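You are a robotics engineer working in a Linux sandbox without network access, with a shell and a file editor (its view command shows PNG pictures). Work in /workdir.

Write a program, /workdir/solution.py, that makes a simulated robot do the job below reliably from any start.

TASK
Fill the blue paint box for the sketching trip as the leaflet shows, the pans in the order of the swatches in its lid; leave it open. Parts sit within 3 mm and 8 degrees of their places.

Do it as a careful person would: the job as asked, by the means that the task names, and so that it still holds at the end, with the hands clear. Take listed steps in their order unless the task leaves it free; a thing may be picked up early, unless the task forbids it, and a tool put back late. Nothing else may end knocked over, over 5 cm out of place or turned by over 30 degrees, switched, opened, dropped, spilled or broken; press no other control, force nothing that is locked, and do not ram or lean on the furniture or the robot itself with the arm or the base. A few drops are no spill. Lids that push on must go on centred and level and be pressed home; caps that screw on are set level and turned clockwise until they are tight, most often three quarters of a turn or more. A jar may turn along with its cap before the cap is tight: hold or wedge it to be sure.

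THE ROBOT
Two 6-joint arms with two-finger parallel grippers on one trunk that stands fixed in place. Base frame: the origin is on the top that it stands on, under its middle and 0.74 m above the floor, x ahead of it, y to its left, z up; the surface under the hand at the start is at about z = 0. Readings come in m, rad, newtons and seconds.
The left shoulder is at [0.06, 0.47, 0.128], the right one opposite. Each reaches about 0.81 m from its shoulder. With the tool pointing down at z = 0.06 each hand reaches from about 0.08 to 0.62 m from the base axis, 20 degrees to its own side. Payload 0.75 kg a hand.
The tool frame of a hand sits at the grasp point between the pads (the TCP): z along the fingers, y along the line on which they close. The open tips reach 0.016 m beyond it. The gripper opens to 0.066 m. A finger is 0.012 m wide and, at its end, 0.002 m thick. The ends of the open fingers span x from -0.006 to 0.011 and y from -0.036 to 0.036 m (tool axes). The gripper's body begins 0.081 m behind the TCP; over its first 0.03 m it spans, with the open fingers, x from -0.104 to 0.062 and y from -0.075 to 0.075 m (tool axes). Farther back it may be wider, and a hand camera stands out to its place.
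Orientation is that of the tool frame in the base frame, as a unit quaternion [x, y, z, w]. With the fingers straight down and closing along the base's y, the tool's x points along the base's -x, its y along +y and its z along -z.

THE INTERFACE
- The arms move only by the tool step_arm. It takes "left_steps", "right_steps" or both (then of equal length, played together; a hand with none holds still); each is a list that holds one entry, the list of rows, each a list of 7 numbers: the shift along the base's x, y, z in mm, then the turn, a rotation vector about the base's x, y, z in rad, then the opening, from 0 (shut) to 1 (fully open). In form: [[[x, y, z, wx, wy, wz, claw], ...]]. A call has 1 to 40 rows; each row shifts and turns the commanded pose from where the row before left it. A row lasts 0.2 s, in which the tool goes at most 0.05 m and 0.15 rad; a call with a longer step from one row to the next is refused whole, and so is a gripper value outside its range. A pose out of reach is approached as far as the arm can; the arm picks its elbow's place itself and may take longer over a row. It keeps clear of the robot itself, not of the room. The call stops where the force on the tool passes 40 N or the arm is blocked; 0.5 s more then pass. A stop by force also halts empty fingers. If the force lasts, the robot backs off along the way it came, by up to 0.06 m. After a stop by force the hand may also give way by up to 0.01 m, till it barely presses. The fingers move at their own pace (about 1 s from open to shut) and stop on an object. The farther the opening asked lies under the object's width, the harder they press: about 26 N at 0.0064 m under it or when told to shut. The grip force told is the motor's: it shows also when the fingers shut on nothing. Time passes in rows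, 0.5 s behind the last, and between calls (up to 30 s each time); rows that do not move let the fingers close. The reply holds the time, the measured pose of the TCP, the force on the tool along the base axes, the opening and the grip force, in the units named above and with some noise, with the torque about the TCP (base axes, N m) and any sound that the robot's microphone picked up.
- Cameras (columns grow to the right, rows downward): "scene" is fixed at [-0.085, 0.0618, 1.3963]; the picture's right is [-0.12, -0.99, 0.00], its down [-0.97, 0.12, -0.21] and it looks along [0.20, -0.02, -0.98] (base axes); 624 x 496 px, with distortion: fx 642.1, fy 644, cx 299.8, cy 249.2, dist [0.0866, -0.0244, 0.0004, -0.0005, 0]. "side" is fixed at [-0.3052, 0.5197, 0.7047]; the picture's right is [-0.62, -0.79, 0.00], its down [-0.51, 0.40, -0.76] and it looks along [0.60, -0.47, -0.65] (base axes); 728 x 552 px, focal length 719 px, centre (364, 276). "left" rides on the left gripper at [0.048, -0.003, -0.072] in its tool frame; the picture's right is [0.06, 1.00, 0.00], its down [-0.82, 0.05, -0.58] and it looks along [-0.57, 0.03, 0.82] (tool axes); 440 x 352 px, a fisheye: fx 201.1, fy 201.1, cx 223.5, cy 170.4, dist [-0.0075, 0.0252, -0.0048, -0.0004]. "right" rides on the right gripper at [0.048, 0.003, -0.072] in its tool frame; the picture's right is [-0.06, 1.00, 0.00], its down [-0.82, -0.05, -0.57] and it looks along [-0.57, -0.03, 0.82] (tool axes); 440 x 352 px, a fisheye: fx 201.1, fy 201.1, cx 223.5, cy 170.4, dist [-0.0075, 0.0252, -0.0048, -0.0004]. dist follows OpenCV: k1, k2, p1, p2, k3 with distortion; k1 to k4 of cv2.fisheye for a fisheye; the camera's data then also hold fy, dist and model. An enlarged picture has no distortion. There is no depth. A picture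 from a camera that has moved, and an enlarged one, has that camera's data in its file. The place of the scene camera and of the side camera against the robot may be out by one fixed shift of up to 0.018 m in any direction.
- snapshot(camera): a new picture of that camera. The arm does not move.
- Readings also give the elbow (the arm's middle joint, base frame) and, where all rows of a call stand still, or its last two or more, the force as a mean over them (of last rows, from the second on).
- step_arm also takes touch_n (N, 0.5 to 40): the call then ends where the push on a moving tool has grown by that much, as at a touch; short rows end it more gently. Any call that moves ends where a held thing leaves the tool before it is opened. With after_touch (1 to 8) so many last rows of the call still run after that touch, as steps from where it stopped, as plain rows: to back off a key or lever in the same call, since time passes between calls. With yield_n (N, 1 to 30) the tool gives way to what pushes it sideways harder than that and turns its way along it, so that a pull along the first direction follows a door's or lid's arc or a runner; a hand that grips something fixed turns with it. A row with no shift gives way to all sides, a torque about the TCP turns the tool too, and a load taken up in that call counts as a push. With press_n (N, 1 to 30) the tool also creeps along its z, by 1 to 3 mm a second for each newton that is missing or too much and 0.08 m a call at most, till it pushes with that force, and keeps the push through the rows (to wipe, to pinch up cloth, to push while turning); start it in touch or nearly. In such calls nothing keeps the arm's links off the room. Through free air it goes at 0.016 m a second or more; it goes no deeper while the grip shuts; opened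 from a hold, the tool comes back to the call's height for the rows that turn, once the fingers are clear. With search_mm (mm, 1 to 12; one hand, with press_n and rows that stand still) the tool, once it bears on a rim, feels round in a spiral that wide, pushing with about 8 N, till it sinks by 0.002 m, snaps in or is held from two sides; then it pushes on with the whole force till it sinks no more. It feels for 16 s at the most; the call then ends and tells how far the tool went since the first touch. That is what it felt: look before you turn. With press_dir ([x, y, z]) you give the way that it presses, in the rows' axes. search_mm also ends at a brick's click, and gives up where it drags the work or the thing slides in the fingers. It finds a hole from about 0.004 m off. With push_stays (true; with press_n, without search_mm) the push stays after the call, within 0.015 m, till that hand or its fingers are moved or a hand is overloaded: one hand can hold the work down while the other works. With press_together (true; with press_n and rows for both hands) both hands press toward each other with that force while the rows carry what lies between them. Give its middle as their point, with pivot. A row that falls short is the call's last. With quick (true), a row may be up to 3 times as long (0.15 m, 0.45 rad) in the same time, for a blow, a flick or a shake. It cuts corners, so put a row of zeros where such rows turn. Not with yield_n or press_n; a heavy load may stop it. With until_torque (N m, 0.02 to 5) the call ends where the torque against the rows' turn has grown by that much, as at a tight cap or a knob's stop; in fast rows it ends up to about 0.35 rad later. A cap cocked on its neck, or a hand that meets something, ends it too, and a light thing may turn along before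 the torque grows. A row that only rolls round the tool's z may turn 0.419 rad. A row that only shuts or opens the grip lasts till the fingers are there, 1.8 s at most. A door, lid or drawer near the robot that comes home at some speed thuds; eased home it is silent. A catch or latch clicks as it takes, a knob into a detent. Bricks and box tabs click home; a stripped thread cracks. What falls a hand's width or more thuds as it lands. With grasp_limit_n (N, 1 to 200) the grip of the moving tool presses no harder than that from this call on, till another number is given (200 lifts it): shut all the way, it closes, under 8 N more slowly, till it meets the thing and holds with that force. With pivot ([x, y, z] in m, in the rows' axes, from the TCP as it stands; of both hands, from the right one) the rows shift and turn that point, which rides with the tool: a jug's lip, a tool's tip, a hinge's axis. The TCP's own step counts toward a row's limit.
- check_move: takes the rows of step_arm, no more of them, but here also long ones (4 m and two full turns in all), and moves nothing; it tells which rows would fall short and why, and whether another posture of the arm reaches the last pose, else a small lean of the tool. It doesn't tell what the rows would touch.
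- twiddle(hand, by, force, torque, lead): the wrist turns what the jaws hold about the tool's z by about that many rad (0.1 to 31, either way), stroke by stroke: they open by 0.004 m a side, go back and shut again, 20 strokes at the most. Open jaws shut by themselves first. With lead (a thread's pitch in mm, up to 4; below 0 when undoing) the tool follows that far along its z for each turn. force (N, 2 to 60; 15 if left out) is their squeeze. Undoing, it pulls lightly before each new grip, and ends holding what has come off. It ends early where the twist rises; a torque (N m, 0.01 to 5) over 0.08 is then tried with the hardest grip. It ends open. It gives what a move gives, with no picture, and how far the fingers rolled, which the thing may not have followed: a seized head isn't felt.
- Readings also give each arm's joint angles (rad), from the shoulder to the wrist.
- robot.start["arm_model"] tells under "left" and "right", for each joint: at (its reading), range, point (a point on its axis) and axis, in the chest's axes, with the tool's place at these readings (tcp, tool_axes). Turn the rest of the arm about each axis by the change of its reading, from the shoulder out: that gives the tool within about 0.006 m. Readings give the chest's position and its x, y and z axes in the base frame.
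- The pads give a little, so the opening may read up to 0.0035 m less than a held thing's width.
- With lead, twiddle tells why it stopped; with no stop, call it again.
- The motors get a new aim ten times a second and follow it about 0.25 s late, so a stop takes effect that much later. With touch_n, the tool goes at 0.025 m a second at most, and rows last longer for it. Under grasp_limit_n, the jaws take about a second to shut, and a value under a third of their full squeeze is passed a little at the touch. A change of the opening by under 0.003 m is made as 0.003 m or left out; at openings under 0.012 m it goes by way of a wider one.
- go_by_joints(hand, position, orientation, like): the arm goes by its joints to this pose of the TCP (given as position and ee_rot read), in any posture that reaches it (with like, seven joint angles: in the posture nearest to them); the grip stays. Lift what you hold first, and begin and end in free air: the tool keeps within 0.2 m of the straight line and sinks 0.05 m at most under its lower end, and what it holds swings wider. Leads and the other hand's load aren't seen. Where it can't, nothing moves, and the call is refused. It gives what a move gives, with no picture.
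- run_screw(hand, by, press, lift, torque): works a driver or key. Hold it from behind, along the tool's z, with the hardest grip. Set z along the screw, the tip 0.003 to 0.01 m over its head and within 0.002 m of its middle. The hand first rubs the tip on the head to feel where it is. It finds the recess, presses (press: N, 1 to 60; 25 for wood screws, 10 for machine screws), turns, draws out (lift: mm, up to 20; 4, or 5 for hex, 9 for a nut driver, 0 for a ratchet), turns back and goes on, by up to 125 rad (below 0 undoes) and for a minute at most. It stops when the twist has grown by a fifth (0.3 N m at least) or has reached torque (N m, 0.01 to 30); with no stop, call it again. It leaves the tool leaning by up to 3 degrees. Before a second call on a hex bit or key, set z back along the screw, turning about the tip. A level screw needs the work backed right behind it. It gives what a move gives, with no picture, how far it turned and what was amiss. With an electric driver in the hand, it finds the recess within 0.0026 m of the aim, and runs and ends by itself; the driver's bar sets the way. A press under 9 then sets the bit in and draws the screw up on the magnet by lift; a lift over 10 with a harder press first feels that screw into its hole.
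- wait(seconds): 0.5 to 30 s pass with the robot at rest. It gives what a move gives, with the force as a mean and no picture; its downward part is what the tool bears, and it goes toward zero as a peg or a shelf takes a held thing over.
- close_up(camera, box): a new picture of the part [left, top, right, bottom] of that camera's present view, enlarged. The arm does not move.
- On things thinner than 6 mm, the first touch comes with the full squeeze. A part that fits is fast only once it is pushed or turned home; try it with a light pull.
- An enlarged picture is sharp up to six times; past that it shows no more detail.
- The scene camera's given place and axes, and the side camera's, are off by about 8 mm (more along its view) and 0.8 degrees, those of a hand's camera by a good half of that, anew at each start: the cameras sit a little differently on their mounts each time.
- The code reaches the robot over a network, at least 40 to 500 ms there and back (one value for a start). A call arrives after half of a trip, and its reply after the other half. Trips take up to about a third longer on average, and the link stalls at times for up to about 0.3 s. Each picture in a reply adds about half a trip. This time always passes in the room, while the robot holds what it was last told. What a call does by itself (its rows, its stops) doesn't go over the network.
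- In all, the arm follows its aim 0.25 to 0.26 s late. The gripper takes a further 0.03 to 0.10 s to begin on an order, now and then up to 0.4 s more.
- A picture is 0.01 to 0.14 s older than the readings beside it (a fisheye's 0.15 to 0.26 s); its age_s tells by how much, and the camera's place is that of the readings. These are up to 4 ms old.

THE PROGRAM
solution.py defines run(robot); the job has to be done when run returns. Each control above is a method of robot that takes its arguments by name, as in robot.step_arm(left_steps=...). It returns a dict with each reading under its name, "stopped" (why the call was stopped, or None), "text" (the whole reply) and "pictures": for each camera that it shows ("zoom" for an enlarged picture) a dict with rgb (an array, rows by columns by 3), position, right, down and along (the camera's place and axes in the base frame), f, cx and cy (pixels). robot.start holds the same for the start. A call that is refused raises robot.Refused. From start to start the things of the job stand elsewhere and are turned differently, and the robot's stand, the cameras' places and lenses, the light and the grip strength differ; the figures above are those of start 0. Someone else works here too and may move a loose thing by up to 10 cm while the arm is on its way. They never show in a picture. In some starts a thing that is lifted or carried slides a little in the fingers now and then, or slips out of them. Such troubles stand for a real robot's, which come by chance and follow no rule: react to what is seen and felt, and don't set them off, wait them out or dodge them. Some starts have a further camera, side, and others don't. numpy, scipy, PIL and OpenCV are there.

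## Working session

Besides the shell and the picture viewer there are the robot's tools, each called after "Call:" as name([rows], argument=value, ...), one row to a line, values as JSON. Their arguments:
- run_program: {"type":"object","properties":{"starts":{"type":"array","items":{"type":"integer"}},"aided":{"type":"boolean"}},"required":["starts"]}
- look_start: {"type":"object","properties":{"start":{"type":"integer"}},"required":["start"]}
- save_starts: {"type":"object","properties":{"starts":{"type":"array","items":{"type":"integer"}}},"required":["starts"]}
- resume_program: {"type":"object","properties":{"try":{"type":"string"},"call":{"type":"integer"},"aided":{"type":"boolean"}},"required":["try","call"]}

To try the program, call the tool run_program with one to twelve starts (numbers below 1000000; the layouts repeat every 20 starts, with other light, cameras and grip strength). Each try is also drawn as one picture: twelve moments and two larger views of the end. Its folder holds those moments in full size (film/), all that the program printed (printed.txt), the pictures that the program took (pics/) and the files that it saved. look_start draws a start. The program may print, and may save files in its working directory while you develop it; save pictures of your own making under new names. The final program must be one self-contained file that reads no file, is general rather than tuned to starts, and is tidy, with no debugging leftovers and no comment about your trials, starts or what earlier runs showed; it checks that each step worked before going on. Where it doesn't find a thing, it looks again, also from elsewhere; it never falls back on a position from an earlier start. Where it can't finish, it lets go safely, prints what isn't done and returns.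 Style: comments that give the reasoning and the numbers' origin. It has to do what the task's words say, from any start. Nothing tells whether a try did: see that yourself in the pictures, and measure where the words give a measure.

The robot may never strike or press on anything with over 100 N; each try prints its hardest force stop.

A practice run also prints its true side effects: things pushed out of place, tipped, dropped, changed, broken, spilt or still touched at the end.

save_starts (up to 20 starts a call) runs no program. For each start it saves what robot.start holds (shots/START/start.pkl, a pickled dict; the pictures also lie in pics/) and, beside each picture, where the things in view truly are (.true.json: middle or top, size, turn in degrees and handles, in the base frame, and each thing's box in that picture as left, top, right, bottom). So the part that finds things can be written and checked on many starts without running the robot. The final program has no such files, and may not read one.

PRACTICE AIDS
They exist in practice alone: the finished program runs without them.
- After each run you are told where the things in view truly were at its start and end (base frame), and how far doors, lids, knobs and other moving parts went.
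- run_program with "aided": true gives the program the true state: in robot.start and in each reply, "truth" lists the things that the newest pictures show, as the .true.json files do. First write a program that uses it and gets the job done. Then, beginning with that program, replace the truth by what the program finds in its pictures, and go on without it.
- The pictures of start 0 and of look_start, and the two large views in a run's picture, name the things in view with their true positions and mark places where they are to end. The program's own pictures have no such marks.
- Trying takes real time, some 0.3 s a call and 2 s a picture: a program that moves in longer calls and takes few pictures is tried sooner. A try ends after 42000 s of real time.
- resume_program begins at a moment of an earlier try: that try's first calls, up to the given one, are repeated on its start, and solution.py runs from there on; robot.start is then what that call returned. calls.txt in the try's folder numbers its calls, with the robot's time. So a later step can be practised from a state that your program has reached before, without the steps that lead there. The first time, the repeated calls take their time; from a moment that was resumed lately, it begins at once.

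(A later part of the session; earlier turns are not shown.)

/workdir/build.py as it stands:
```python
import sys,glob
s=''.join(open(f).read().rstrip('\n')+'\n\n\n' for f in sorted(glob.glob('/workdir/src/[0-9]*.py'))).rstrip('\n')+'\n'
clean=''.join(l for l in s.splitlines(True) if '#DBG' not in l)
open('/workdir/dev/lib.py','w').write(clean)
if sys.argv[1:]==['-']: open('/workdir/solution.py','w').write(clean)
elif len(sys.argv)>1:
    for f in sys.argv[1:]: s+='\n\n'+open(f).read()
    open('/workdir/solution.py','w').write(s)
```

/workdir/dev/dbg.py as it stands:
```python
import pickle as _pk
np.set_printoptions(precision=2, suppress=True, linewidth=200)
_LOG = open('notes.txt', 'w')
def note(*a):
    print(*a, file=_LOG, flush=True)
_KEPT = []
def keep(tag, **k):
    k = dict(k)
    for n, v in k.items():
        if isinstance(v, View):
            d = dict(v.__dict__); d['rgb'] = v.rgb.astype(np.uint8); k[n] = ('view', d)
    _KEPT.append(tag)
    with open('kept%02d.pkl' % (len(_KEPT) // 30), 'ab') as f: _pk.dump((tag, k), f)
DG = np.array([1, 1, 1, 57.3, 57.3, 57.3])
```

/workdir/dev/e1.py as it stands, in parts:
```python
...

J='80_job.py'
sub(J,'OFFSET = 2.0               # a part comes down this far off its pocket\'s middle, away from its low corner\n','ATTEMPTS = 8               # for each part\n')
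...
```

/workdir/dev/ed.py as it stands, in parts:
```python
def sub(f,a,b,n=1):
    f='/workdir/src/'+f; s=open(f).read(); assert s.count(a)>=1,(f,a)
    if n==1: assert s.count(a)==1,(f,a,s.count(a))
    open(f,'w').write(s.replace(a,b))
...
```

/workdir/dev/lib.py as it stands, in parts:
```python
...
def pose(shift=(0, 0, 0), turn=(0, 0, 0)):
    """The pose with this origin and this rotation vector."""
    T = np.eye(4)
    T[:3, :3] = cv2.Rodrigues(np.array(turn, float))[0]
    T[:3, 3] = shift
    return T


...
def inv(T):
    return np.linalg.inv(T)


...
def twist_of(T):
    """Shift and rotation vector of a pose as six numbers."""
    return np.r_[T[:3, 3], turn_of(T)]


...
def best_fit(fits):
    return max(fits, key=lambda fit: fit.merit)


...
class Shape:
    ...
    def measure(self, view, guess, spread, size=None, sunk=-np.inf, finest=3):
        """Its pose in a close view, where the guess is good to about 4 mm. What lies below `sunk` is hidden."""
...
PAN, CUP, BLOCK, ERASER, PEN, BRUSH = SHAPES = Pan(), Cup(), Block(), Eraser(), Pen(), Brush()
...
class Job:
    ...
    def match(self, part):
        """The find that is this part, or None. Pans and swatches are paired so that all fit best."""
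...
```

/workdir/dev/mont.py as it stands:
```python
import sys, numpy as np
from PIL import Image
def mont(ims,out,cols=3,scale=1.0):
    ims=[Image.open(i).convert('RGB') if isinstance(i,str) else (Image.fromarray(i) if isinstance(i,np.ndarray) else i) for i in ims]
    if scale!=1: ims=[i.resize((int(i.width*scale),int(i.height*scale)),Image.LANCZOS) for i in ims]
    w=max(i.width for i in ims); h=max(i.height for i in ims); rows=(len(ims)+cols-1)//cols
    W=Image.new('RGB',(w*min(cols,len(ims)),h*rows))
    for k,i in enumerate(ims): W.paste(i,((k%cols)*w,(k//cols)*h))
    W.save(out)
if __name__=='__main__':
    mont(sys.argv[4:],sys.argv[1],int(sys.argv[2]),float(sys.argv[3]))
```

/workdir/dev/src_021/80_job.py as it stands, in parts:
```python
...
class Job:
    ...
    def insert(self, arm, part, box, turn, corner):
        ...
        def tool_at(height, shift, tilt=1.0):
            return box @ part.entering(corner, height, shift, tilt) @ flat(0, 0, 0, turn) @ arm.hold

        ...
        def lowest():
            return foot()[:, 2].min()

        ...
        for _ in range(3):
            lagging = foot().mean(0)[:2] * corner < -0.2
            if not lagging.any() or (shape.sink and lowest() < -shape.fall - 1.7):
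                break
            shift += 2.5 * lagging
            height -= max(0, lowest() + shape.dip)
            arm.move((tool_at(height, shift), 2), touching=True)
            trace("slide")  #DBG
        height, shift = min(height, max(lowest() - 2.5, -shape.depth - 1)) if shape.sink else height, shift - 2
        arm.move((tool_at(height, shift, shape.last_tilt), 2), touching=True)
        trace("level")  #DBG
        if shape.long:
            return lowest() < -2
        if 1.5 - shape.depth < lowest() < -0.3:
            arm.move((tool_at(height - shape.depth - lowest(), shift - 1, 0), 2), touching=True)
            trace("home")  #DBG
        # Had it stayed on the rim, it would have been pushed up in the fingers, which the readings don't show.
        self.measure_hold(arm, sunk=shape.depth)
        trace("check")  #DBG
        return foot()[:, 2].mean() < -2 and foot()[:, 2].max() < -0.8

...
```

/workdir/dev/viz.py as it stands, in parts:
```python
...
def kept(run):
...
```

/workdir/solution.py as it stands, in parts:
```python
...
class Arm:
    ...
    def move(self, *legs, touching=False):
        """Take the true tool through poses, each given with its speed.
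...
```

```bash
cd /workdir; cat src/50_parts.py
```

```text
# ---------------------------------------------------------------------------
# The parts. A part's frame lies in the middle of its underside and has the
# box's axes once the part is in its place. Sizes and colours were measured in
# enlarged pictures.
# ---------------------------------------------------------------------------

WOOD = np.array([185.0, 142.0, 97.0])       # the table; pictures are balanced so that it has this colour
PATCH = block_corners(np.linspace(-4, 4, 5), np.linspace(-6, 6, 7), (0,))


def wood_colour(rgb):
    """The table's colour among these pixels."""
    r, g, b = rgb.reshape(-1, 3).T + 1.0
    woody = (g / r > 0.6) & (g / r < 0.92) & (b / g > 0.45) & (b / g < 0.9) & (r > 50)
    return np.median(rgb.reshape(-1, 3)[woody], 0) if woody.sum() > 300 else WOOD


def colour_at(view, points):
    """The balanced colour of a patch; black if none of it is in sight."""
    colours = view.colours(points)
    return np.median(colours, 0) * WOOD / wood_colour(view.rgb) if len(colours) else np.zeros(3)


def tint(rgb):
    """Two numbers for hue and saturation, and a small one for brightness, which shade changes."""
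    r, g, b = np.moveaxis(np.asarray(rgb, np.float32), -1, 0)
    total = r + g + b + 40
    return np.stack([(r - 2 * g + b) / total, (r - b) / total, 0.15 * np.log(total)], -1)


def likeness(rgb, colour):
    """1 where the picture has this colour, falling to 0 where it is as far from it as the table."""
    return np.clip(1 - norm(tint(rgb) - tint(colour)) / norm(tint(WOOD) - tint(colour)), 0, 1)


def paint_mismatch(seen, swatch):
    """How unlike a swatch a paint looks. Paint is glossy, which adds up to 15 % of white light."""
    light = (np.asarray(swatch) / 255) ** 2.2 + np.linspace(0, 0.15, 7)[:, None] * (1, 1, 1.15)
    return norm(tint(np.minimum(255 * light ** (1 / 2.2), 265)) - tint(seen)).min()


class Shape:
    """A kind of part: how it is found, measured, gripped and put in. By default a cuboid of one colour."""

    name, size, colour = "", None, None
    long = False            # held near one end, and too thin for the hand's camera to tell its height
    period = np.pi          # it looks the same when turned by this
    rest_height = 0.0       # of its underside, where it lies ready
    pocket_size, depth = None, 6.0
    tip_height = 7.5        # of the fingertips on it: 1.5 mm above the insert once it is in
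    # Its way in. Each side is lower than the opposite one by `fall`, which still leaves it room in the
    # pocket. It comes down off the middle by `offset`, three times the arm's usual error, till its
    # low corner is `dip` deep; it slides, is pressed `sink` deeper, and keeps `last_tilt` of its tilt.
    fall, offset, dip, sink, last_tilt = 3.2, 2.3, 3.2, 3.0, 0.0
    force = 12.0            # N
    least_score = 0.4       # for a find from above
    cell = 1.6              # mm per pixel of the top view in which it is sought
    innermost = True        # it has no edges inside its outline
    starts = [(0, 0, 0)]    # shifts from which its outline is sought

    def distance(self, x, y):
        """Distance from the outline as seen from above, below zero inside."""
        return np.maximum(abs(x) - self.size[0] / 2, abs(y) - self.size[1] / 2)

    def corners(self, margin=0.0):
        x, y, z = self.size
        return block_corners((-x / 2 - margin, x / 2 + margin), (-y / 2 - margin, y / 2 + margin), (0, z))

    def foot(self):
        """Points round its underside."""
        return self.corners()[::2]

    def width(self, hold):
        """Its size between the fingers, where the tool has this pose in its frame."""
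        return self.size[np.argmax(abs(hold[:2, 1]))]

    def pocket_edges(self):
        """Its empty pocket, which is darker than the insert's top."""
        return rect_edges(np.zeros(3), self.pocket_size)

    def pattern(self, rgb, x, y):
        """Feature layers of a top view, and their templates."""
        d = self.distance(x, y)
        return [likeness(rgb, self.colour)], [mean_of(d < -1) - mean_of((d > 2) & (d < 9))]

    def image(self, view):
        """What rises at its outline. Green against red and blue is the same on wood, white and black."""
        own = tint(self.colour)[0]
        return -np.sign(own) * tint(cv2.GaussianBlur(view.rgb, (0, 0), 1.4))[..., 0] / 0.025

    def edges(self, eye, size):
        """Its outline as seen from eye, when the fingers have squeezed it to this size."""
        return outline(block_creases(size, size[2], 1.9, 1.0), 1.9, eye)

    def measure(self, view, guess, spread, size=None, sunk=-np.inf, finest=3):
        """Its pose in a close view, where the guess is good to about 4 mm. What lies below `sunk` is hidden."""
        image = self.image(view)
        scale = view.focal[0] / norm(view.camera[:3, 3] - guess[:3, 3])
        spread = np.array(spread) * ([1] * 5 + [1 if self.period else 0.01])

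        def edges(eye):
            samples = self.edges(eye, size or self.size)
            return samples[samples[:, 0, 2] > sunk]

        searches = [(shift, 2, False) for shift in self.starts if (np.abs(shift) <= spread[:3]).all()]
        searches += [((0, 0, 0), 6, True)] * self.innermost
        return best_fit(fit_edges(view, image, edges, guess @ pose(shift), guess, spread,
                                  [*np.geomspace(max(scale * reach, 5), finest + 1, 5), finest], innermost)
                        for shift, reach, innermost in searches)

    def lies_at(self, view, seat):
        """Whether a view from far above shows it at this seat, within the pocket's play and a pixel or two."""
        fit = self.measure(view, seat, [4, 4, 0.3, 0.003, 0.003, 0.05], sunk=self.depth, finest=5)
        note("   in place", self.name, round(fit.share, 2), twist_of(inv(seat) @ fit.pose) * DG)  #DBG
        return fit.share > 0.6 and abs(apply(inv(seat), fit.pose[:3, 3])[:2]).max() < 1.8

    def grips(self):
        """Where along its x the fingers may close on it, the tool's yaw, and how much that counts against it.

        The box has room for fingers at its short sides; at the long ones, the next part is in their way.
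        """
        return [(0.0, 0.0, 0.0), (0.0, np.pi, 0.0), (0.0, np.pi / 2, 0.5), (0.0, -np.pi / 2, 0.5)]

    def alike(self):
        """The turns after which it fits its pocket all the same."""
        return [0.0, np.pi]

    def low_corners(self):
        """Which corner may lead the way into the pocket."""
        return [(-1, 1), (-1, -1), (1, 1), (1, -1)]

    def on_white(self, colour):
        """The shape to look for where it lies on the box, given the colour that it had on the table."""
        return self


class Patch(Shape):
    """A part's coloured top alone, since a light rim doesn't show on the box."""

    least_score, cell = 0.25, 0.8

    def __init__(self, shape, colour):
        self.size, self.period, self.distance, self.colour = shape.size, shape.period, shape.distance, colour


class Pan(Shape):
    name, size, cell = "pan", (19.0, 30.0, 12.0), 0.8
    pocket_size, depth, tip_height, force = (20.0, 31.0), 5.0, 6.3, 20.0
    fall, dip = 2.2, 2.3
    paint = block_creases((17.25, 28.05, 0.6), 12.0, 0.0, 2.0)

    def pattern(self, rgb, x, y):
        # Whatever the paint, a thin white rim runs round it.
        pale = np.log(rgb.min(2) + 30)
        ridge = np.minimum(cv2.morphologyEx(pale, cv2.MORPH_TOPHAT, np.ones((5, 5))), 0.3) / 0.3
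        d = self.distance(x, y) + 0.5
        return [ridge], [mean_of(abs(d) < 0.6) - mean_of((abs(d) > 2) & (abs(d) < 5))]

    def image(self, view):
        return np.log(cv2.GaussianBlur(view.rgb, (0, 0), 1.2).min(2) + 30) / 0.06

    def edges(self, eye, size):
        # The paint's border shows against the rim, whatever lies behind the pan.
        return outline(self.paint, 0.0, eye)

    def on_white(self, colour):
        return Patch(self, colour)


class Cup(Shape):
    name, size, colour, period, cell = "cup", (36.0, 36.0, 22.0), (125, 127, 125), 0.0, 0.8
    depth, tip_height, force, least_score = 11.0, 13.0, 8.0, 0.5
    fall, dip = 2.5, 2.8
    innermost, starts = False, block_corners((-3, 0, 3), (-3, 0, 3), (0,))
    rim = np.vstack([ring_edges(UP * 22, diameter, 60) for diameter in (36.0, 31.3)])

    def distance(self, x, y):
        return np.hypot(x, y) - self.size[0] / 2

    def foot(self):
        return ring_edges(np.zeros(3), self.size[0], 16)[:, 0]

    def pocket_edges(self):
        return ring_edges(np.zeros(3), 37.2)

    def pattern(self, rgb, x, y):
        # A grey disc with a light rim.
        d = self.distance(x, y)
        pale = np.log(rgb.min(2) + 30)
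        ridge = np.minimum(cv2.morphologyEx(pale, cv2.MORPH_TOPHAT, np.ones((7, 7))), 0.2) / 0.2
        return ([likeness(rgb, self.colour), ridge],
                [(mean_of(d < -1) - mean_of((d > 4) & (d < 12))) / 2,
                 (mean_of(abs(d + 1) < 0.8) - mean_of(abs(abs(d + 1) - 4) < 1.5)) / 2])

    def image(self, view):
        return colourfulness(view)

    def edges(self, eye, size):
        return self.rim

    def grips(self):
        return [(0.0, yaw, 0.0) for yaw in np.arange(0, 360, 30) * DEG]

    def alike(self):
        return np.arange(0, 360, 30) * DEG

    def on_white(self, colour):
        return Patch(self, colour)


class Block(Shape):
    name, size, colour = "blotting block", (22.0, 40.0, 20.0), (232, 190, 50)
    pocket_size, depth, tip_height, force, least_score = (23.4, 41.4), 9.0, 11.0, 6.0, 0.5

    def edges(self, eye, size):
        # Seen at a slant, its sides are as pale as the table, so only its rounded top counts.
        top = block_creases((*size[:2], 3.8), size[2], 1.9, 1.0)
        return outline(top, 1.9, eye)


class Eraser(Shape):
    name, size, colour = "eraser", (18.0, 36.0, 14.0), (235, 140, 125)
    pocket_size, least_score = (19.4, 37.4), 0.3


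class Pen(Shape):
    name, size, colour, long, period = "pen", (129.0, 9.5, 9.5), (42, 40, 38), True, 2 * np.pi
    pocket_size, depth, rest_height, force = (132.3, 11.6), 4.5, 10.3, 20.0
    tip_height = 2.0       # the fingers reach under its axis
    # It gives way in the fingers, so its far end is pressed onto the groove's floor. The fingers
    # don't fit into the groove, so the near end drops in when they open.
    fall, offset, dip, sink, last_tilt = 10.0, 4.0, 7.0, 0.0, 0.65
    mark_colour, mark_span, mark_borders = (230, 115, 30), (23.4, 28.4), (24.3, 27.1)
    innermost, starts = False, block_corners((-4, -2, 0, 2, 4), (-2, 0, 2), (0,))

    def pattern(self, rgb, x, y):
        # A thin bar, with a mark of another colour that tells its ends apart.
        bar = self.distance(x, y) < -1.5
        mark = bar & (x > self.mark_span[0]) & (x < self.mark_span[1])
        body = bar & ~mark
        flanks = (abs(abs(y) - 11) < 3.5) & (abs(x) < self.size[0] / 2)
        beyond = (abs(abs(x) - self.size[0] / 2 - 7) < 5) & (abs(y) < 4)
        return ([likeness(rgb, self.colour), likeness(rgb, self.mark_colour)],
                [0.85 * mean_of(body) - 0.7 * mean_of(flanks) - 0.15 * mean_of(beyond),
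                 0.15 * (mean_of(mark) - mean_of(body))])

    def image(self, view):
        return colourfulness(view)

    def edges(self, eye, size):
        # Its sides, but for the end at the camera, where the black fingers are; the discs in which
        # its tapered ends finish; and the borders of its mark. All only where they face the camera.
        x, y = np.eye(3)[:2]
        radius = self.size[1] / 2
        eye = eye - UP * radius
        near = x * np.sign(eye[0])
        out = np.roll(ring_edges(np.zeros(3), 2.0, 48)[:, 0], 1, 1)
        facing = out @ unit(eye * (0, 1, 1))

        def ring(centre, r):
            return np.stack([centre + r * out, np.cross(x, out), np.broadcast_to(x, out.shape)], 1)

        sides = np.array([[s * near, x, k * y, k * y] for s in np.linspace(-58, 34, 20) for k in (-1, 1)])
        end = near * self.size[0] / 2
        edges = np.vstack([outline(sides, radius, eye), ring(end, 0.8 * radius)[abs(facing) > 0.45],
                           ring(-end, 0.8 * radius)[facing > 0.45],
                           *[ring(s * x, radius)[facing > 0.45] for s in self.mark_borders]])
        edges[:, 0] += UP * radius
        return edges

    def lies_at(self, view, seat):
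        # Its outline is lost in the groove's shade, so the colours along its top tell. It has 2 mm of
        # play at each end; caught on the groove's end, it lies 4 mm off or more.
        xs, shifts = np.arange(-58, 58, 0.25), np.arange(-12, 12, 0.25)
        pixels = view.project(apply(seat, block_corners(xs, (-2, 0, 2), self.size[2:]))).astype(np.float32)
        lines = cv2.remap(view.rgb, pixels.reshape(-1, 3, 2), None, cv2.INTER_LINEAR)
        red, _, blue = lines[:, np.argmin(lines.mean((0, 2)))].T       # the line with the least gloss
        marks = [np.digitize(xs - shift, self.mark_borders) == 1 for shift in shifts]
        matches = np.corrcoef(red - blue, marks)[0, 1:]
        dark = np.percentile(blue, 90) < 0.6 * np.percentile(view.rgb[..., 2], 90)
        note("   in place", self.name, round(matches.max(), 2), shifts[np.argmax(matches)], round(np.percentile(blue, 90) / np.percentile(view.rgb[..., 2], 90), 2))  #DBG
        return dark and matches.max() > 0.8 and abs(shifts[np.argmax(matches)]) < 2.7

    def grips(self):
        # Its middle lies sunk in a rest 70 mm wide, so it is taken near an end, with the camera looking along it.
        return [(50.0, np.pi, 0.0), (-50.0, 0.0, 0.0)]

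    def alike(self):
        return [0.0]

    def low_corners(self):
        # Being round, it finds the middle of its groove by itself.
        return [(-1, 0), (1, 0)]


class Brush(Pen):
    name, colour = "brush", (45, 95, 62)
    mark_colour, mark_span, mark_borders = (165, 122, 38), (2.1, 65.0), (2.1,)


class Case(Shape):
    """The box with its open lid, as an obstacle."""

    size = (*np.ptp(BOX_OUTLINE, axis=1), BOX_TOP)
    place = pose((*np.mean(BOX_OUTLINE, 1), -BOX_TOP))       # in the box's frame


PAN, CUP, BLOCK, ERASER, PEN, BRUSH = SHAPES = Pan(), Cup(), Block(), Eraser(), Pen(), Brush()


class Find:
    """Something on the table that looks like a part."""

    def __init__(self, shape, T, score=1.0, colour=None):
        self.shape, self.pose, self.score, self.colour = shape, T, score, colour

    def repeats(self, other, within):
        return self.shape is other.shape and norm(self.pose[:2, 3] - other.pose[:2, 3]) < within

    def distance(self, points):
        """How far points are from it, sideways or above."""
        x, y, z = apply(inv(self.pose), points).T
        return np.maximum(self.shape.distance(x, y), z - self.shape.size[2])


def spot(view, shapes, centre, radius, height=None):
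    """Look for these shapes round a point, at the height where they lie ready or at the given one."""
    finds = []
    for shape in shapes:
        cell, z = shape.cell, height or shape.rest_height
        xs, ys = (np.arange(c - radius, c + radius, cell) for c in centre[:2])
        rgb, seen = view.from_above(xs, ys, z + shape.size[2])
        if not seen.any():
            continue
        rgb = rgb * (WOOD / wood_colour(rgb[seen][::7])).astype(np.float32)
        rgb[~seen] = WOOD
        span = np.hypot(*shape.size[:2])
        half = int((span / 2 + 14) / cell)
        x, y = np.meshgrid(*[np.arange(-half, half + 1) * cell] * 2)
        # From one angle to the next, the far corner moves by two cells.
        score, angle = best_match(*shape.pattern(rgb, x, y), np.arange(0, shape.period + 1e-6, 4 * cell / span))
        peaks = (score == cv2.dilate(score, np.ones((half, half)))) & (score > shape.least_score) & seen
        for i, j in zip(*np.nonzero(peaks)):
            colour = np.median(rgb[max(i - 6, 0):i + 7, max(j - 6, 0):j + 7].reshape(-1, 3), 0)
            finds.append(Find(shape, flat(xs[j], ys[i], z, angle[i, j]), score[i, j], colour))
    return finds
```

```bash
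cd /workdir/dev; cat ed.py; python3 - <<'E'
from ed import *
sub('80_job.py',"""        height, shift = min(height, max(lowest() - 2.5, -shape.depth - 1)) if shape.sink else height, shift - 2
        arm.move((tool_at(height, shift, shape.last_tilt), 2), touching=True)
""","""        if shape.sink:
            height = min(height, max(lowest() - 2.5, -shape.depth - 1))
        arm.move((tool_at(height, shift - 2, shape.last_tilt), 2), touching=True)
""")
sub('80_job.py',"tool_at(height - shape.depth - lowest(), shift - 1, 0)","tool_at(height - shape.depth - lowest(), shift - 3, 0)")
E
cd ..; python3 build.py dev/dbg.py; python3 -c "import ast;ast.parse(open('solution.py').read())"; df -h /workdir | tail -1; du -sh runs
```

```text
def sub(f,a,b,n=1):
    f='/workdir/src/'+f; s=open(f).read(); assert s.count(a)>=1,(f,a)
    if n==1: assert s.count(a)==1,(f,a,s.count(a))
    open(f,'w').write(s.replace(a,b))
def between(f,a,b,new):
    f='/workdir/src/'+f; s=open(f).read(); i=s.index(a); j=s.index(b,i) if b else len(s)
    open(f,'w').write(s[:i]+new+s[j:])
/dev/vda        252G  2.0G   80G   3% /
488M	runs
```

Call:
run_program(starts=[18,38], aided=true)

```text
start 18: the program ran to its end; ended at 2453 s after 1025 calls; force stops 0; side effects: none; picture: runs/021_start18/film.png
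truly, at the start (base frame, m): blue paint box middle [0.309, -0.054, 0.008], turned -93.0 degrees; large yellow paint pan middle [0.27, 0.194, 0.006], turned 116.0 degrees; large orange paint pan middle [0.466, 0.079, 0.006], turned -93.0 degrees; large red paint pan middle [0.324, 0.173, 0.006], turned -73.0 degrees; large pink paint pan middle [0.412, 0.216, 0.006], turned 152.0 degrees; large purple paint pan middle [0.174, -0.033, 0.006], turned 94.0 degrees; large blue paint pan middle [0.484, 0.12, 0.006], turned -117.0 degrees; large teal paint pan middle [0.39, 0.284, 0.006], turned -63.0 degrees; large green paint pan middle [0.289, 0.347, 0.006], turned 163.0 degrees; large beige paint pan middle [0.474, 0.214, 0.006], turned -56.0 degrees; large brown paint pan middle [0.196, 0.125, 0.006], turned 41.0 degrees; large grey paint pan middle [0.128, 0.238, 0.006], turned 19.0 degrees; large black paint pan middle [0.53, 0.253, 0.006], turned -80.0 degrees; little water cup middle [0.516, -0.4, 0.011], turned 63.0 degrees; little water cup middle [0.441, -0.281, 0.011], turned -161.0 degrees; blotting block middle [0.264, -0.403, 0.01], turned -126.0 degrees
truly, at the end (base frame, m): blue paint box middle [0.31, -0.05, 0.008], turned -93.0 degrees; large yellow paint pan middle [0.365, 0.037, 0.018], turned -93.0 degrees; large orange paint pan middle [0.364, 0.013, 0.018], turned -94.0 degrees; large red paint pan middle [0.362, -0.011, 0.018], turned -94.0 degrees; large pink paint pan middle [0.361, -0.035, 0.018], turned -93.0 degrees; large purple paint pan middle [0.36, -0.059, 0.018], turned -93.0 degrees; large blue paint pan middle [0.359, -0.083, 0.018], turned -93.0 degrees; large teal paint pan middle [0.317, 0.039, 0.018], turned 87.0 degrees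; large green paint pan middle [0.316, 0.015, 0.018], turned -93.0 degrees; large beige paint pan middle [0.314, -0.008, 0.018], turned 86.0 degrees; large brown paint pan middle [0.313, -0.032, 0.018], turned 87.0 degrees; large grey paint pan middle [0.312, -0.056, 0.018], turned 87.0 degrees; large black paint pan middle [0.311, -0.081, 0.018], turned -93.0 degrees; little water cup middle [0.516, -0.4, 0.011], turned 63.0 degrees; little water cup middle [0.354, -0.133, 0.017], turned 105.0 degrees; blotting block middle [0.26, -0.102, 0.018], turned 87.0 degrees
paint pan 3: it isn't where it was seen
water cup 2: it isn't where it was seen
water cup 2: it isn't where it was seen
water cup 2: it isn't where it was seen
water cup 2: it can't be found
water cup 2: it can't be found
water cup 2: it can't be found
water cup 2: it can't be found
water cup 2: it can't be found
Not in place: water cup 2

start 38: the program ran to its end; ended at 974 s after 586 calls; force stops 0; side effects: none; picture: runs/021_start38/film.png
truly, at the start (base frame, m): blue paint box middle [0.309, -0.054, 0.008], turned -93.0 degrees; large yellow paint pan middle [0.27, 0.194, 0.006], turned 116.0 degrees; large orange paint pan middle [0.466, 0.079, 0.006], turned -93.0 degrees; large red paint pan middle [0.324, 0.173, 0.006], turned -73.0 degrees; large pink paint pan middle [0.412, 0.216, 0.006], turned 152.0 degrees; large purple paint pan middle [0.174, -0.033, 0.006], turned 94.0 degrees; large blue paint pan middle [0.484, 0.12, 0.006], turned -117.0 degrees; large teal paint pan middle [0.39, 0.284, 0.006], turned -63.0 degrees; large green paint pan middle [0.289, 0.347, 0.006], turned 163.0 degrees; large beige paint pan middle [0.474, 0.214, 0.006],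 turned -56.0 degrees; large brown paint pan middle [0.196, 0.125, 0.006], turned 41.0 degrees; large grey paint pan middle [0.128, 0.238, 0.006], turned 19.0 degrees; large black paint pan middle [0.53, 0.253, 0.006], turned -80.0 degrees; little water cup middle [0.516, -0.4, 0.011], turned 63.0 degrees; little water cup middle [0.441, -0.281, 0.011], turned -161.0 degrees; blotting block middle [0.264, -0.403, 0.01], turned -126.0 degrees
truly, at the end (base frame, m): blue paint box middle [0.309, -0.053, 0.008], turned -93.0 degrees; large yellow paint pan middle [0.363, 0.035, 0.018], turned -93.0 degrees; large orange paint pan middle [0.362, 0.011, 0.018], turned -93.0 degrees; large red paint pan middle [0.361, -0.014, 0.018], turned -93.0 degrees; large pink paint pan middle [0.36, -0.037, 0.018], turned -93.0 degrees; large purple paint pan middle [0.359, -0.062, 0.018], turned -92.0 degrees; large blue paint pan middle [0.357, -0.085, 0.018], turned -93.0 degrees; large teal paint pan middle [0.315, 0.037, 0.018], turned 87.0 degrees; large green paint pan middle [0.314, 0.013, 0.018], turned -93.0 degrees; large beige paint pan middle [0.312, -0.011, 0.018], turned 87.0 degrees; large brown paint pan middle [0.312, -0.036, 0.018], turned 87.0 degrees; large grey paint pan middle [0.311, -0.059, 0.018], turned 87.0 degrees; large black paint pan middle [0.31, -0.084, 0.018], turned -93.0 degrees; little water cup middle [0.352, -0.136, 0.017], turned -30.0 degrees; little water cup middle [0.31, -0.133, 0.017], turned 165.0 degrees; blotting block middle [0.259, -0.105, 0.018], turned 87.0 degrees
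The paint box is filled.
```

```bash
cd /workdir; grep -n "water cup 2" -A14 runs/021_start18/notes.txt | head -90; grep -n "find cup" runs/021_start18/notes.txt | head; cat dev/look.py; cat dev/viz.py
```

```text
333:water cup 2
334-   plan right 1.96  [ 0.  0. 13.  0.  0.  0.]
335-   inspect 0.33 40 [ 1.91  0.54  2.77  0.05  0.01 -0.  ]
336-TROUBLE it isn't where it was seen
337:water cup 2
338-find_box 0.99 636 [301.92 -51.59  16.97  -0.     0.    -1.62]
339-   find blotting block 0.87 [ 255.6 -403.2] 56 [260. 210.  59.]
340-   find eraser 0.75 [ 314.8 -363.2] 100 [269. 167. 142.]
341-   find brush 0.52 [ 342.  -222.4] 57 [174. 140.  98.]
342-   find pen 0.55 [ 271.6 -249.6] -122 [74. 63. 53.]
343-   find brush 0.61 [ 308.4 -273.6] -122 [178. 136.  83.]
344-   find cup 0.66 [ 508.4 -401.6] 0 [121. 120. 115.]
345-   plan right 1.96  [ 0.  0. 13.  0.  0.  0.]
346-   inspect 0.36 43 [ 5.51  2.78 -3.81  0.36  0.43 -0.  ]
347-TROUBLE it isn't where it was seen
348:water cup 2
349-find_box 0.99 635 [301.95 -51.63  16.97  -0.     0.    -1.62]
350-   find blotting block 0.87 [ 255.6 -403.2] 56 [260. 210.  59.]
351-   find eraser 0.75 [ 314.8 -363.2] 100 [269. 167. 142.]
352-   find brush 0.53 [ 342.  -222.4] 57 [176. 140.  98.]
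353-   find pen 0.55 [ 271.6 -249.6] -122 [74. 63. 53.]
354-   find brush 0.61 [ 308.4 -273.6] -122 [179. 136.  81.]
355-   find cup 0.51 [ 508.4 -401.6] 0 [120. 120. 115.]
356-   plan right 1.96  [ 0.  0. 13.  0.  0.  0.]
357-   inspect 0.32 39 [ 5.54  3.05 -4.26  0.17  0.26  0.  ]
358-TROUBLE it isn't where it was seen
359:water cup 2
360-find_box 0.99 636 [301.95 -51.63  16.97  -0.     0.    -1.62]
361-   find blotting block 0.87 [ 255.6 -403.2] 56 [260. 210.  58.]
362-   find eraser 0.75 [ 314.8 -363.2] 100 [269. 167. 142.]
363-   find brush 0.53 [ 342.  -222.4] 57 [176. 140.  99.]
364-   find pen 0.55 [ 271.6 -249.6] -122 [74. 63. 53.]
365-   find brush 0.61 [ 308.4 -273.6] -122 [181. 136.  83.]
366-find_box 0.99 635 [301.95 -51.63  16.97  -0.     0.    -1.62]
367-   find blotting block 0.87 [ 255.6 -403.2] 56 [260. 210.  58.]
368-   find eraser 0.75 [ 314.8 -363.2] 100 [269. 167. 142.]
369-   find brush 0.53 [ 342.  -222.4] 57 [175. 139.  99.]
370-   find pen 0.55 [ 271.6 -249.6] -122 [74. 64. 53.]
371-   find brush 0.61 [ 308.4 -273.6] -122 [179. 136.  83.]
372-   via 1 0.9 1.0
373-   via 1 0.9 1.0
--
376:water cup 2
377-find_box 0.99 636 [301.95 -51.63  16.97  -0.     0.    -1.62]
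378-   find blotting block 0.87 [ 255.6 -403.2] 56 [260. 210.  59.]
379-   find eraser 0.75 [ 314.8 -363.2] 100 [269. 166. 142.]
380-   find brush 0.53 [ 342.  -222.4] 57 [176. 139.  98.]
381-   find pen 0.55 [ 271.6 -249.6] -122 [73. 64. 53.]
382-   find brush 0.61 [ 308.4 -273.6] -122 [181. 136.  82.]
383-find_box 0.99 635 [301.95 -51.63  16.97  -0.     0.    -1.62]
384-   find blotting block 0.87 [ 255.6 -403.2] 56 [260. 210.  59.]
385-   find eraser 0.75 [ 314.8 -363.2] 100 [269. 166. 142.]
386-   find brush 0.53 [ 342.  -222.4] 57 [176. 140.  99.]
387-   find pen 0.55 [ 271.6 -249.6] -122 [73. 64. 53.]
388-   find brush 0.61 [ 308.4 -273.6] -122 [179. 136.  81.]
389-   via 1 0.9 1.0
390-   via 1 0.9 1.0
--
392:water cup 2
393-find_box 0.99 636 [301.95 -51.62  16.96  -0.     0.    -1.62]
394-   find blotting block 0.87 [ 255.6 -403.2] 56 [260. 210.  58.]
395-   find eraser 0.75 [ 314.8 -363.2] 100 [269. 167. 142.]
396-   find brush 0.53 [ 342.  -222.4] 57 [175. 140.  99.]
397-   find pen 0.55 [ 271.6 -249.6] -122 [74. 64. 53.]
398-   find brush 0.61 [ 308.4 -273.6] -122 [181. 135.  82.]
399-find_box 0.99 636 [301.95 -51.63  16.97  -0.     0.    -1.62]
400-   find blotting block 0.87 [ 255.6 -403.2] 56 [260. 210.  58.]
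401-   find eraser 0.75 [ 314.8 -363.2] 100 [270. 167. 142.]
402-   find brush 0.53 [ 342.  -222.4] 57 [175. 139.  99.]
403-   find pen 0.55 [ 271.6 -249.6] -122 [76. 64. 54.]
404-   find brush 0.61 [ 308.4 -273.6] -122 [179. 135.  82.]
405-   via 1 0.9 1.0
406-   via 1 0.9 1.0
--
409:water cup 2
410-find_box 1.0 637 [301.95 -51.63  16.97  -0.     0.    -1.62]
411-   find blotting block 0.87 [ 255.6 -403.2] 56 [260. 210.  59.]
412-   find eraser 0.75 [ 314.8 -363.2] 100 [269. 167. 142.]
413-   find brush 0.53 [ 342.  -222.4] 57 [175. 139.  99.]
414-   find pen 0.55 [ 271.6 -249.6] -122 [75. 62. 53.]
415-   find brush 0.61 [ 308.4 -273.6] -122 [179. 137.  82.]
416-find_box 1.0 637 [301.95 -51.63  16.97  -0.     0.    -1.62]
417-   find blotting block 0.87 [ 255.6 -403.2] 56 [260. 210.  58.]
418-   find eraser 0.75 [ 314.8 -363.2] 100 [269. 167. 142.]
419-   find brush 0.53 [ 342.  -222.4] 57 [175. 139.  99.]
420-   find pen 0.55 [ 271.6 -249.6] -122 [74. 64. 53.]
421-   find brush 0.61 [ 308.4 -273.6] -122 [181. 135.  82.]
422-   via 1 0.9 1.0
423-   via 1 0.9 1.0
--
43:   find cup 0.81 [ 508.4 -401.6] 0 [121. 121. 115.]
44:   find cup 0.82 [ 433.2 -281.6] 0 [135. 135. 129.]
110:   find cup 0.82 [ 508.4 -401.6] 0 [121. 121. 116.]
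111:   find cup 0.82 [ 433.2 -281.6] 0 [135. 135. 129.]
344:   find cup 0.66 [ 508.4 -401.6] 0 [121. 120. 115.]
355:   find cup 0.51 [ 508.4 -401.6] 0 [120. 120. 115.]
# usage: look.py run idx idx ...   |  look.py run  (lists)
from viz import *
import sys
S={s.name:s for s in SHAPES}
def draw(k):
    v=k['view']; im=np.clip(v.rgb,0,255).astype(np.uint8).copy()
    if 'F' in k:
        if k['tag']=='box': im=show_fit(v,k['F'],k["E"],None,3,1,3)
        else:
            sh=S[k['name']]; im=show_fit(v,k['F'],lambda e:sh.edges(e,k.get("size",sh.size)),sh.image(v),4,1,3)
    cv2.putText(im,f"{k['tag']} {k.get('name','')}",(4,14),0,.5,(0,255,0),1); return im
if __name__=='__main__':
    K=kept(sys.argv[1])
    if len(sys.argv)==2: print('; '.join(f"{i} {k['tag']} {k.get('name','')}" for i,k in enumerate(K)))
    else: mont([draw(K[int(i)]) for i in sys.argv[2:]],'m.png',4,.9)
from lib import *
from mont import mont
def show_fit(v,T,E,image=None,reach=1.5,scale=2,gain=8,base=None):
    image=paleness(v) if image is None else image
    if callable(E): E=E(apply(inv(T),v.camera[:3,3]))
    im=cv2.resize(np.clip(v.rgb,0,255).astype(np.uint8),None,fx=scale,fy=scale,interpolation=cv2.INTER_CUBIC) if base is None else base
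    if base is None:
        hm=cv2.resize(v.hidden,None,fx=scale,fy=scale,interpolation=cv2.INTER_NEAREST); c,_=cv2.findContours(hm,cv2.RETR_LIST,cv2.CHAIN_APPROX_SIMPLE); cv2.drawContours(im,c,-1,(255,0,255),1)
    P,F,A,W,n=find_edges(v,image,T,E,reach); px=v.project(apply(T,P)); m=((F-px)*A).sum(1)
    sc=lambda p:tuple(np.rint((p+.5)*scale-.5).astype(int).tolist())
    for p in v.project(apply(T,E[:,0])):
        if abs(p).max()<2000: cv2.circle(im,sc(p),0,(255,0,0),-1)
    for p,a,r in zip(px,A,m): cv2.line(im,sc(p),sc(p+a*r*gain),(0,160,0) if r>0 else (0,0,255),1)
    return im
import pickle
def kept(run):
    import glob
    out=[]
    for name in sorted(glob.glob(f'/workdir/runs/{run}/kept*.pkl')):
      with open(name,'rb') as f:
        while True:
            try: tag,k=pickle.load(f)
            except EOFError: break
            for n,v in k.items():
                if isinstance(v,tuple) and len(v)==2 and isinstance(v[0],str) and v[0]=='view':
                    o=View.__new__(View); o.__dict__.update(v[1]); o.rgb=o.rgb.astype(np.float32); k[n]=o
            k['tag']=tag; out.append(k)
    return out
```

```bash
cd /workdir/dev; python3 look.py 021_start18 | tr ';' '\n' | grep -i "cup" | tr '\n' ';'; grep calibrated ../runs/021_start18/notes.txt
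```

```text
 75 inspect cup; 76 hold cup; 77 box water cup 1; 78 hold cup; 79 seated cup; 80 box water cup 1; 81 inspect cup; 83 inspect cup; 85 inspect cup;calibrated left 9 [ 0. -0.  0.  0.  0.  0.] [-25.94  -2.55  11.82  52.99  -7.21 -19.52  -4.87  -1.25  -1.97 -11.57  -2.14   0.84   0.27  -0.12  -0.49   3.59   0.18   0.66]
calibrated right 9 [-0.  0.  0.  0.  0. -0.] [ 19.33  -5.36  -3.81 -38.49 -25.3   34.48   6.95  -6.75   2.27 -10.31  -1.64  -0.44  -0.08   0.27   0.06  -0.57  -0.94   0.53]
```

```bash
cd /workdir/dev; python3 look.py 021_start18 75 81 83 85
```

```text
(no output)
```

View /workdir/dev/m.png

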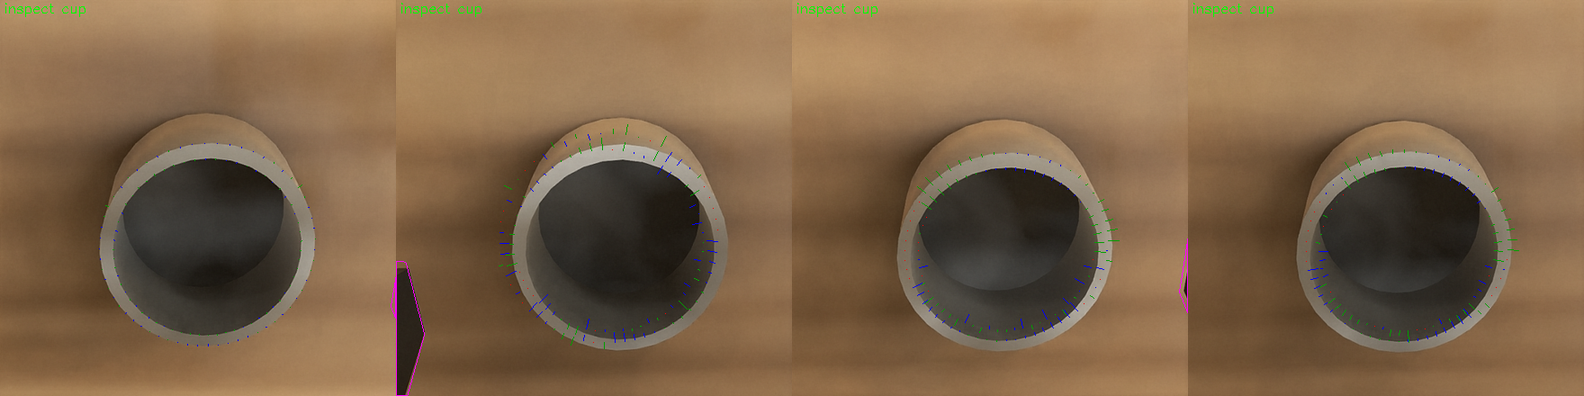

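```bash
cd /workdir/dev; cat > t59.py <<'E'
import glob,re,numpy as np,sys
rows=[]
for f in sorted(glob.glob('../runs/0[12]*_start*/notes.txt')):
    if int(f.split('/')[2][:3])<16: continue
    name=None
    for l in open(f):
        if re.match(r'(paint|water|blott|eraser|pen|brush)',l): name=l.strip()
        m=re.match(r'\s+inspect ([\d.]+) (\d+) \[(.*)\]',l)
        if m:
            v=np.array(m[3].split(),float); rows.append((f.split('/')[2],name,float(m[1]),v))
print(len(rows))
good=[r for r in rows if r[2]>.55]
d=np.array([np.hypot(*r[3][:2]) for r in good]); print('xy pct',np.percentile(d,[50,90,97,100]))
z=np.array([r[3][2] for r in good]); print('z',np.percentile(z,[0,3,50,97,100]))
for r in rows:
    if r[2]<.85 or np.hypot(*r[3][:2])>4.5 or abs(r[3][2])>3.5: print(r[0],r[1],r[2],r[3])
E
python3 t59.py
cat > t60.py <<'E'
from viz import *
import time
np.set_printoptions(precision=2,suppress=True)
K=kept('021_start18')
for i in (81,83,85):
    k=K[i]; t=time.time()
    fits=[CUP.measure(k['view'],k['T']@pose((x,y,0)),[4,4,3,.01,.01,.1]) for x in (-7,0,7) for y in (-7,0,7)]
    f=best_fit(fits); print([round(f.share,2) for f in fits],twist_of(inv(k['T'])@f.pose),time.time()-t)
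E
python3 t60.py
```

```text
485
xy pct [1.44163025 3.1923543  4.17888749 7.40659841]
z [-15.75   -4.17    0.62    2.773  10.31 ]
016_start0 paint pan 6 0.23 [-4.14  0.06 -0.43 -0.01 -0.02 -0.27]
016_start1 paint pan 1 0.16 [ 0.23  1.74 -0.86 -0.01  0.02 -1.02]
016_start1 paint pan 11 1.0 [-2.43 -0.37  3.8   0.25 -0.08  2.87]
016_start1 pen 0.83 [-2.17  0.06  0.56  0.01 -0.31  0.87]
016_start1 brush 0.81 [ 1.48  1.35  0.32  0.01 -0.37  1.11]
016_start1 brush 0.77 [ 0.74  2.73 -3.09  1.28 -0.7   0.81]
016_start1 brush 0.84 [-3.22  2.12 -6.52 -2.34 -4.26  1.54]
016_start12 paint pan 9 0.0 [ 0. -0.  0.  0.  0.  0.]
016_start12 pen 0.77 [-2.91  2.12 -5.89  0.74  0.52 -0.92]
016_start12 brush 0.81 [ 0.64  1.18  0.34  0.   -0.1  -1.6 ]
016_start5 pen 0.79 [-1.31  2.42 -4.05  1.81 -0.45 -1.23]
016_start5 brush 0.81 [ 0.73  1.32  0.6  -0.   -0.67  0.08]
016_start5 brush 0.81 [-0.07 -0.41 -3.28 -1.8  -0.81  0.07]
016_start5 brush 0.9 [ 1.7   1.56 -4.24  0.21  0.5   0.67]
016_start6 paint pan 1 1.0 [ 1.31 -0.99 -5.54  0.8   0.5  -1.13]
016_start6 brush 0.81 [ 0.93 -0.08 -3.51 -1.18 -0.99 -0.16]
016_start7 paint pan 1 0.7 [ 1.98 -0.88  1.73 -0.17  0.74  2.58]
016_start7 paint pan 2 0.0 [ 0.  0.  0.  0.  0. -0.]
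016_start7 paint pan 12 1.0 [-0.27 -2.83  4.03 -0.1   0.49  2.03]
016_start7 pen 0.82 [-0.77  1.11 -0.37  0.01 -0.4   0.6 ]
016_start7 brush 0.83 [-0.32  1.58  0.17  0.01 -0.65  0.52]
016_start8 blotting block 0.82 [ 1.14 -1.75 -0.34 -0.32  1.38  0.83]
016_start8 pen 0.82 [-0.49  1.35 -0.57  0.01 -0.35 -0.51]
016_start8 brush 0.79 [ 0.07  0.76  0.2  -0.   -0.62 -0.59]
016_start9 blotting block 0.8 [-1.02 -1.08 -3.04  0.08  1.33 -3.2 ]
016_start9 brush 0.74 [ 1.57 -0.98 -0.99 -0.   -0.52 -1.2 ]
016_start9 brush 0.92 [ 1.28 -0.02 -6.39 -0.1  -1.47 -0.18]
016_start9 brush 0.68 [-4.600e+00 -2.480e+00 -1.575e+01  1.000e-02  1.240e+00 -4.000e-01]
016_start9 brush 0.66 [ -0.81  -2.51 -11.17   0.    -0.15  -0.63]
016_start9 brush 0.82 [ 0.1   1.57 -2.53 -2.79 -0.59  0.94]
017_start10 paint pan 7 0.0 [ 0.  0.  0.  0.  0. -0.]
017_start10 eraser 0.91 [-2.05 -2.08 -5.93  0.09 -4.02 -3.97]
017_start13 water cup 2 0.38 [ 1.17 -0.39 -2.05 -1.18 -0.14  0.  ]
017_start13 water cup 2 0.44 [ -0.47  -0.43 -10.71  -1.55  10.22  -0.  ]
017_start13 brush 0.82 [ 0.57 -0.04 -0.83  0.   -0.9  -0.37]
017_start13 brush 0.81 [ 1.12  2.28 -4.17  0.65  0.4  -0.06]
017_start14 water cup 2 0.3 [-0.5  -3.39 -0.03  0.03  0.03 -0.  ]
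017_start14 brush 0.81 [ 0.1   2.29  1.66 -0.   -0.5  -1.21]
017_start15 pen 0.82 [-0.09  2.6  -0.68  0.01 -0.15 -1.19]
017_start15 brush 0.84 [ 1.45  2.03  0.39 -0.01 -0.85 -1.13]
017_start16 paint pan 3 1.0 [-4.18  1.87 -0.27  0.16  0.4   0.95]
017_start16 paint pan 6 0.0 [-0. -0.  0.  0.  0.  0.]
017_start16 pen 0.79 [-2.06  2.5  -0.56  0.   -0.07 -0.31]
017_start16 brush 0.73 [ 0.23  1.4   0.55  0.   -0.74 -0.54]
017_start17 brush 0.81 [ 0.6   1.86  2.13 -0.   -0.47 -1.18]
017_start18 paint pan 5 0.1 [ 0.22  3.2   1.54 -0.01 -0.   -3.87]
017_start18 paint pan 12 0.27 [ -3.48  -2.55 -15.33  -6.29  22.71   1.23]
017_start18 paint pan 12 0.1 [-0.39 -0.24 -5.24 -9.33 -1.19  6.18]
017_start18 paint pan 12 0.22 [-4.14  1.35 -6.88 -3.14 -5.5   5.2 ]
017_start18 paint pan 12 0.0 [ -0.   0. -13.   0.   0.  -0.]
017_start18 water cup 1 0.38 [-2.22 -1.7   5.54 -0.91 -2.3   0.  ]
017_start18 water cup 1 0.37 [ 5.21  2.54 -4.    0.37  0.3  -0.  ]
017_start18 water cup 1 0.38 [-2.13  0.87  6.59  2.75 -2.53  0.  ]
017_start18 water cup 1 0.36 [ -0.78  -4.03 -13.63  -9.92  -9.71  -0.  ]
017_start18 water cup 1 0.33 [ 5.39  2.72 -4.26  0.26  0.19  0.  ]
017_start18 water cup 2 0.42 [ -1.71   2.61 -12.27   0.54   4.43   0.  ]
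017_start18 water cup 2 0.0 [ -3.  -3. -13.   0.   0.   0.]
017_start18 water cup 2 0.94 [  2.78   1.04 -10.37   0.03  -0.07   0.  ]
017_start18 eraser 0.0 [0. 0. 0. 0. 0. 0.]
017_start18 eraser 0.57 [ -1.47  -0.04 -11.44   1.45  -0.27  -2.94]
017_start18 pen 0.79 [-2.96  3.42  0.74 -0.    0.12 -1.07]
017_start18 pen 0.0 [-4. -2.  0.  0.  0.  0.]
017_start18 paint pan 9 0.11 [ 0.34  3.36  0.86 -1.4   1.28  6.99]
017_start18 paint pan 9 0.12 [  1.75   3.82  12.45 -10.15   1.38   5.24]
017_start18 paint pan 9 0.14 [-0.82 -7.85 -1.36  0.8  -3.88  0.79]
017_start18 paint pan 9 0.1 [-3.37  0.01 -1.21  0.72 -4.42 -0.96]
017_start18 paint pan 9 1.0 [-6.24 -3.99 -4.63 -0.21  0.34 -0.5 ]
017_start18 paint pan 10 0.56 [-1.3   0.12  4.8  16.13  3.06  0.35]
017_start18 paint pan 10 0.22 [ 4.5  -0.44 -3.16  4.68 -0.32  1.53]
017_start18 paint pan 10 0.26 [-0.11  2.46  0.73  0.68  1.09 -0.55]
017_start18 paint pan 10 1.0 [-2.11 -0.55  3.91 -0.02  0.01 -1.24]
017_start18 paint pan 11 0.44 [-1.88  1.22  6.54 -6.38 15.62 17.14]
017_start18 paint pan 11 0.58 [  0.62  -4.28  10.31   1.05   7.68 -14.7 ]
017_start18 paint pan 11 1.0 [-2.11 -0.22  4.84  0.16  0.1  -1.12]
017_start18 paint pan 11 1.0 [-2.58  0.47  4.63  0.2   0.03 -1.11]
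017_start19 paint pan 2 0.17 [-2.08 -1.39  2.71  0.02  0.   -2.31]
017_start19 paint pan 11 1.0 [-3.71  3.11 -0.52  0.24  0.46 -2.77]
017_start19 brush 0.79 [ 0.36  1.24  0.68 -0.01 -0.69 -1.53]
017_start19 brush 0.75 [ 0.19  0.93  1.86 -1.11 -1.38  0.25]
017_start19 brush 0.76 [ 0.53  2.08 -2.07 -2.02  0.54  0.88]
017_start19 brush 0.68 [-3.4   3.09 -5.95 -0.43  0.57  0.9 ]
017_start19 brush 0.59 [ 4.15 -1.2  -6.09  1.93 -1.07 -0.35]
017_start19 brush 0.78 [ 1.4   0.71  1.16  0.32 -0.88 -0.17]
017_start19 brush 0.91 [ 2.1   1.71 -4.17 -1.72 -3.11 -0.14]
017_start2 brush 0.8 [-0.54  1.18  0.19  0.01 -0.78  1.  ]
017_start3 brush 0.79 [ 1.79  1.74  1.22 -0.   -0.72 -0.38]
021_start18 paint pan 3 0.0 [-0.  0.  0.  0.  0.  0.]
021_start18 water cup 2 0.33 [ 1.91  0.54  2.77  0.05  0.01 -0.  ]
021_start18 water cup 2 0.36 [ 5.51  2.78 -3.81  0.36  0.43 -0.  ]
021_start18 water cup 2 0.32 [ 5.54  3.05 -4.26  0.17  0.26  0.  ]
021_start18 pen 0.78 [-0.64  2.62  0.68 -0.01  0.14 -1.  ]
021_start38 paint pan 8 1.0 [ 4.54 -0.66 -0.45 -0.13 -0.29 -2.32]
021_start38 pen 0.76 [-1.    2.8   0.25 -0.    0.19 -1.25]
021_start38 brush 0.79 [-2.39  2.16  1.71 -0.01 -0.5  -1.27]
[np.float64(0.28), np.float64(0.31), np.float64(0.28), np.float64(0.34), np.float64(0.33), np.float64(0.32), np.float64(0.26), np.float64(0.98), np.float64(0.33)] [ 3.71  2.44  2.56  0.01 -0.    0.  ] 0.8256931304931641
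[np.float64(0.3), np.float64(0.32), np.float64(0.32), np.float64(0.29), np.float64(0.36), np.float64(0.27), np.float64(0.25), np.float64(0.97), np.float64(0.33)] [ 3.77  2.04  2.72  0.01 -0.    0.  ] 0.771796703338623
[np.float64(0.31), np.float64(0.3), np.float64(0.29), np.float64(0.3), np.float64(0.32), np.float64(0.31), np.float64(0.29), np.float64(0.98), np.float64(0.38)] [ 3.71  2.25  2.6   0.01 -0.    0.  ] 0.7537355422973633
```

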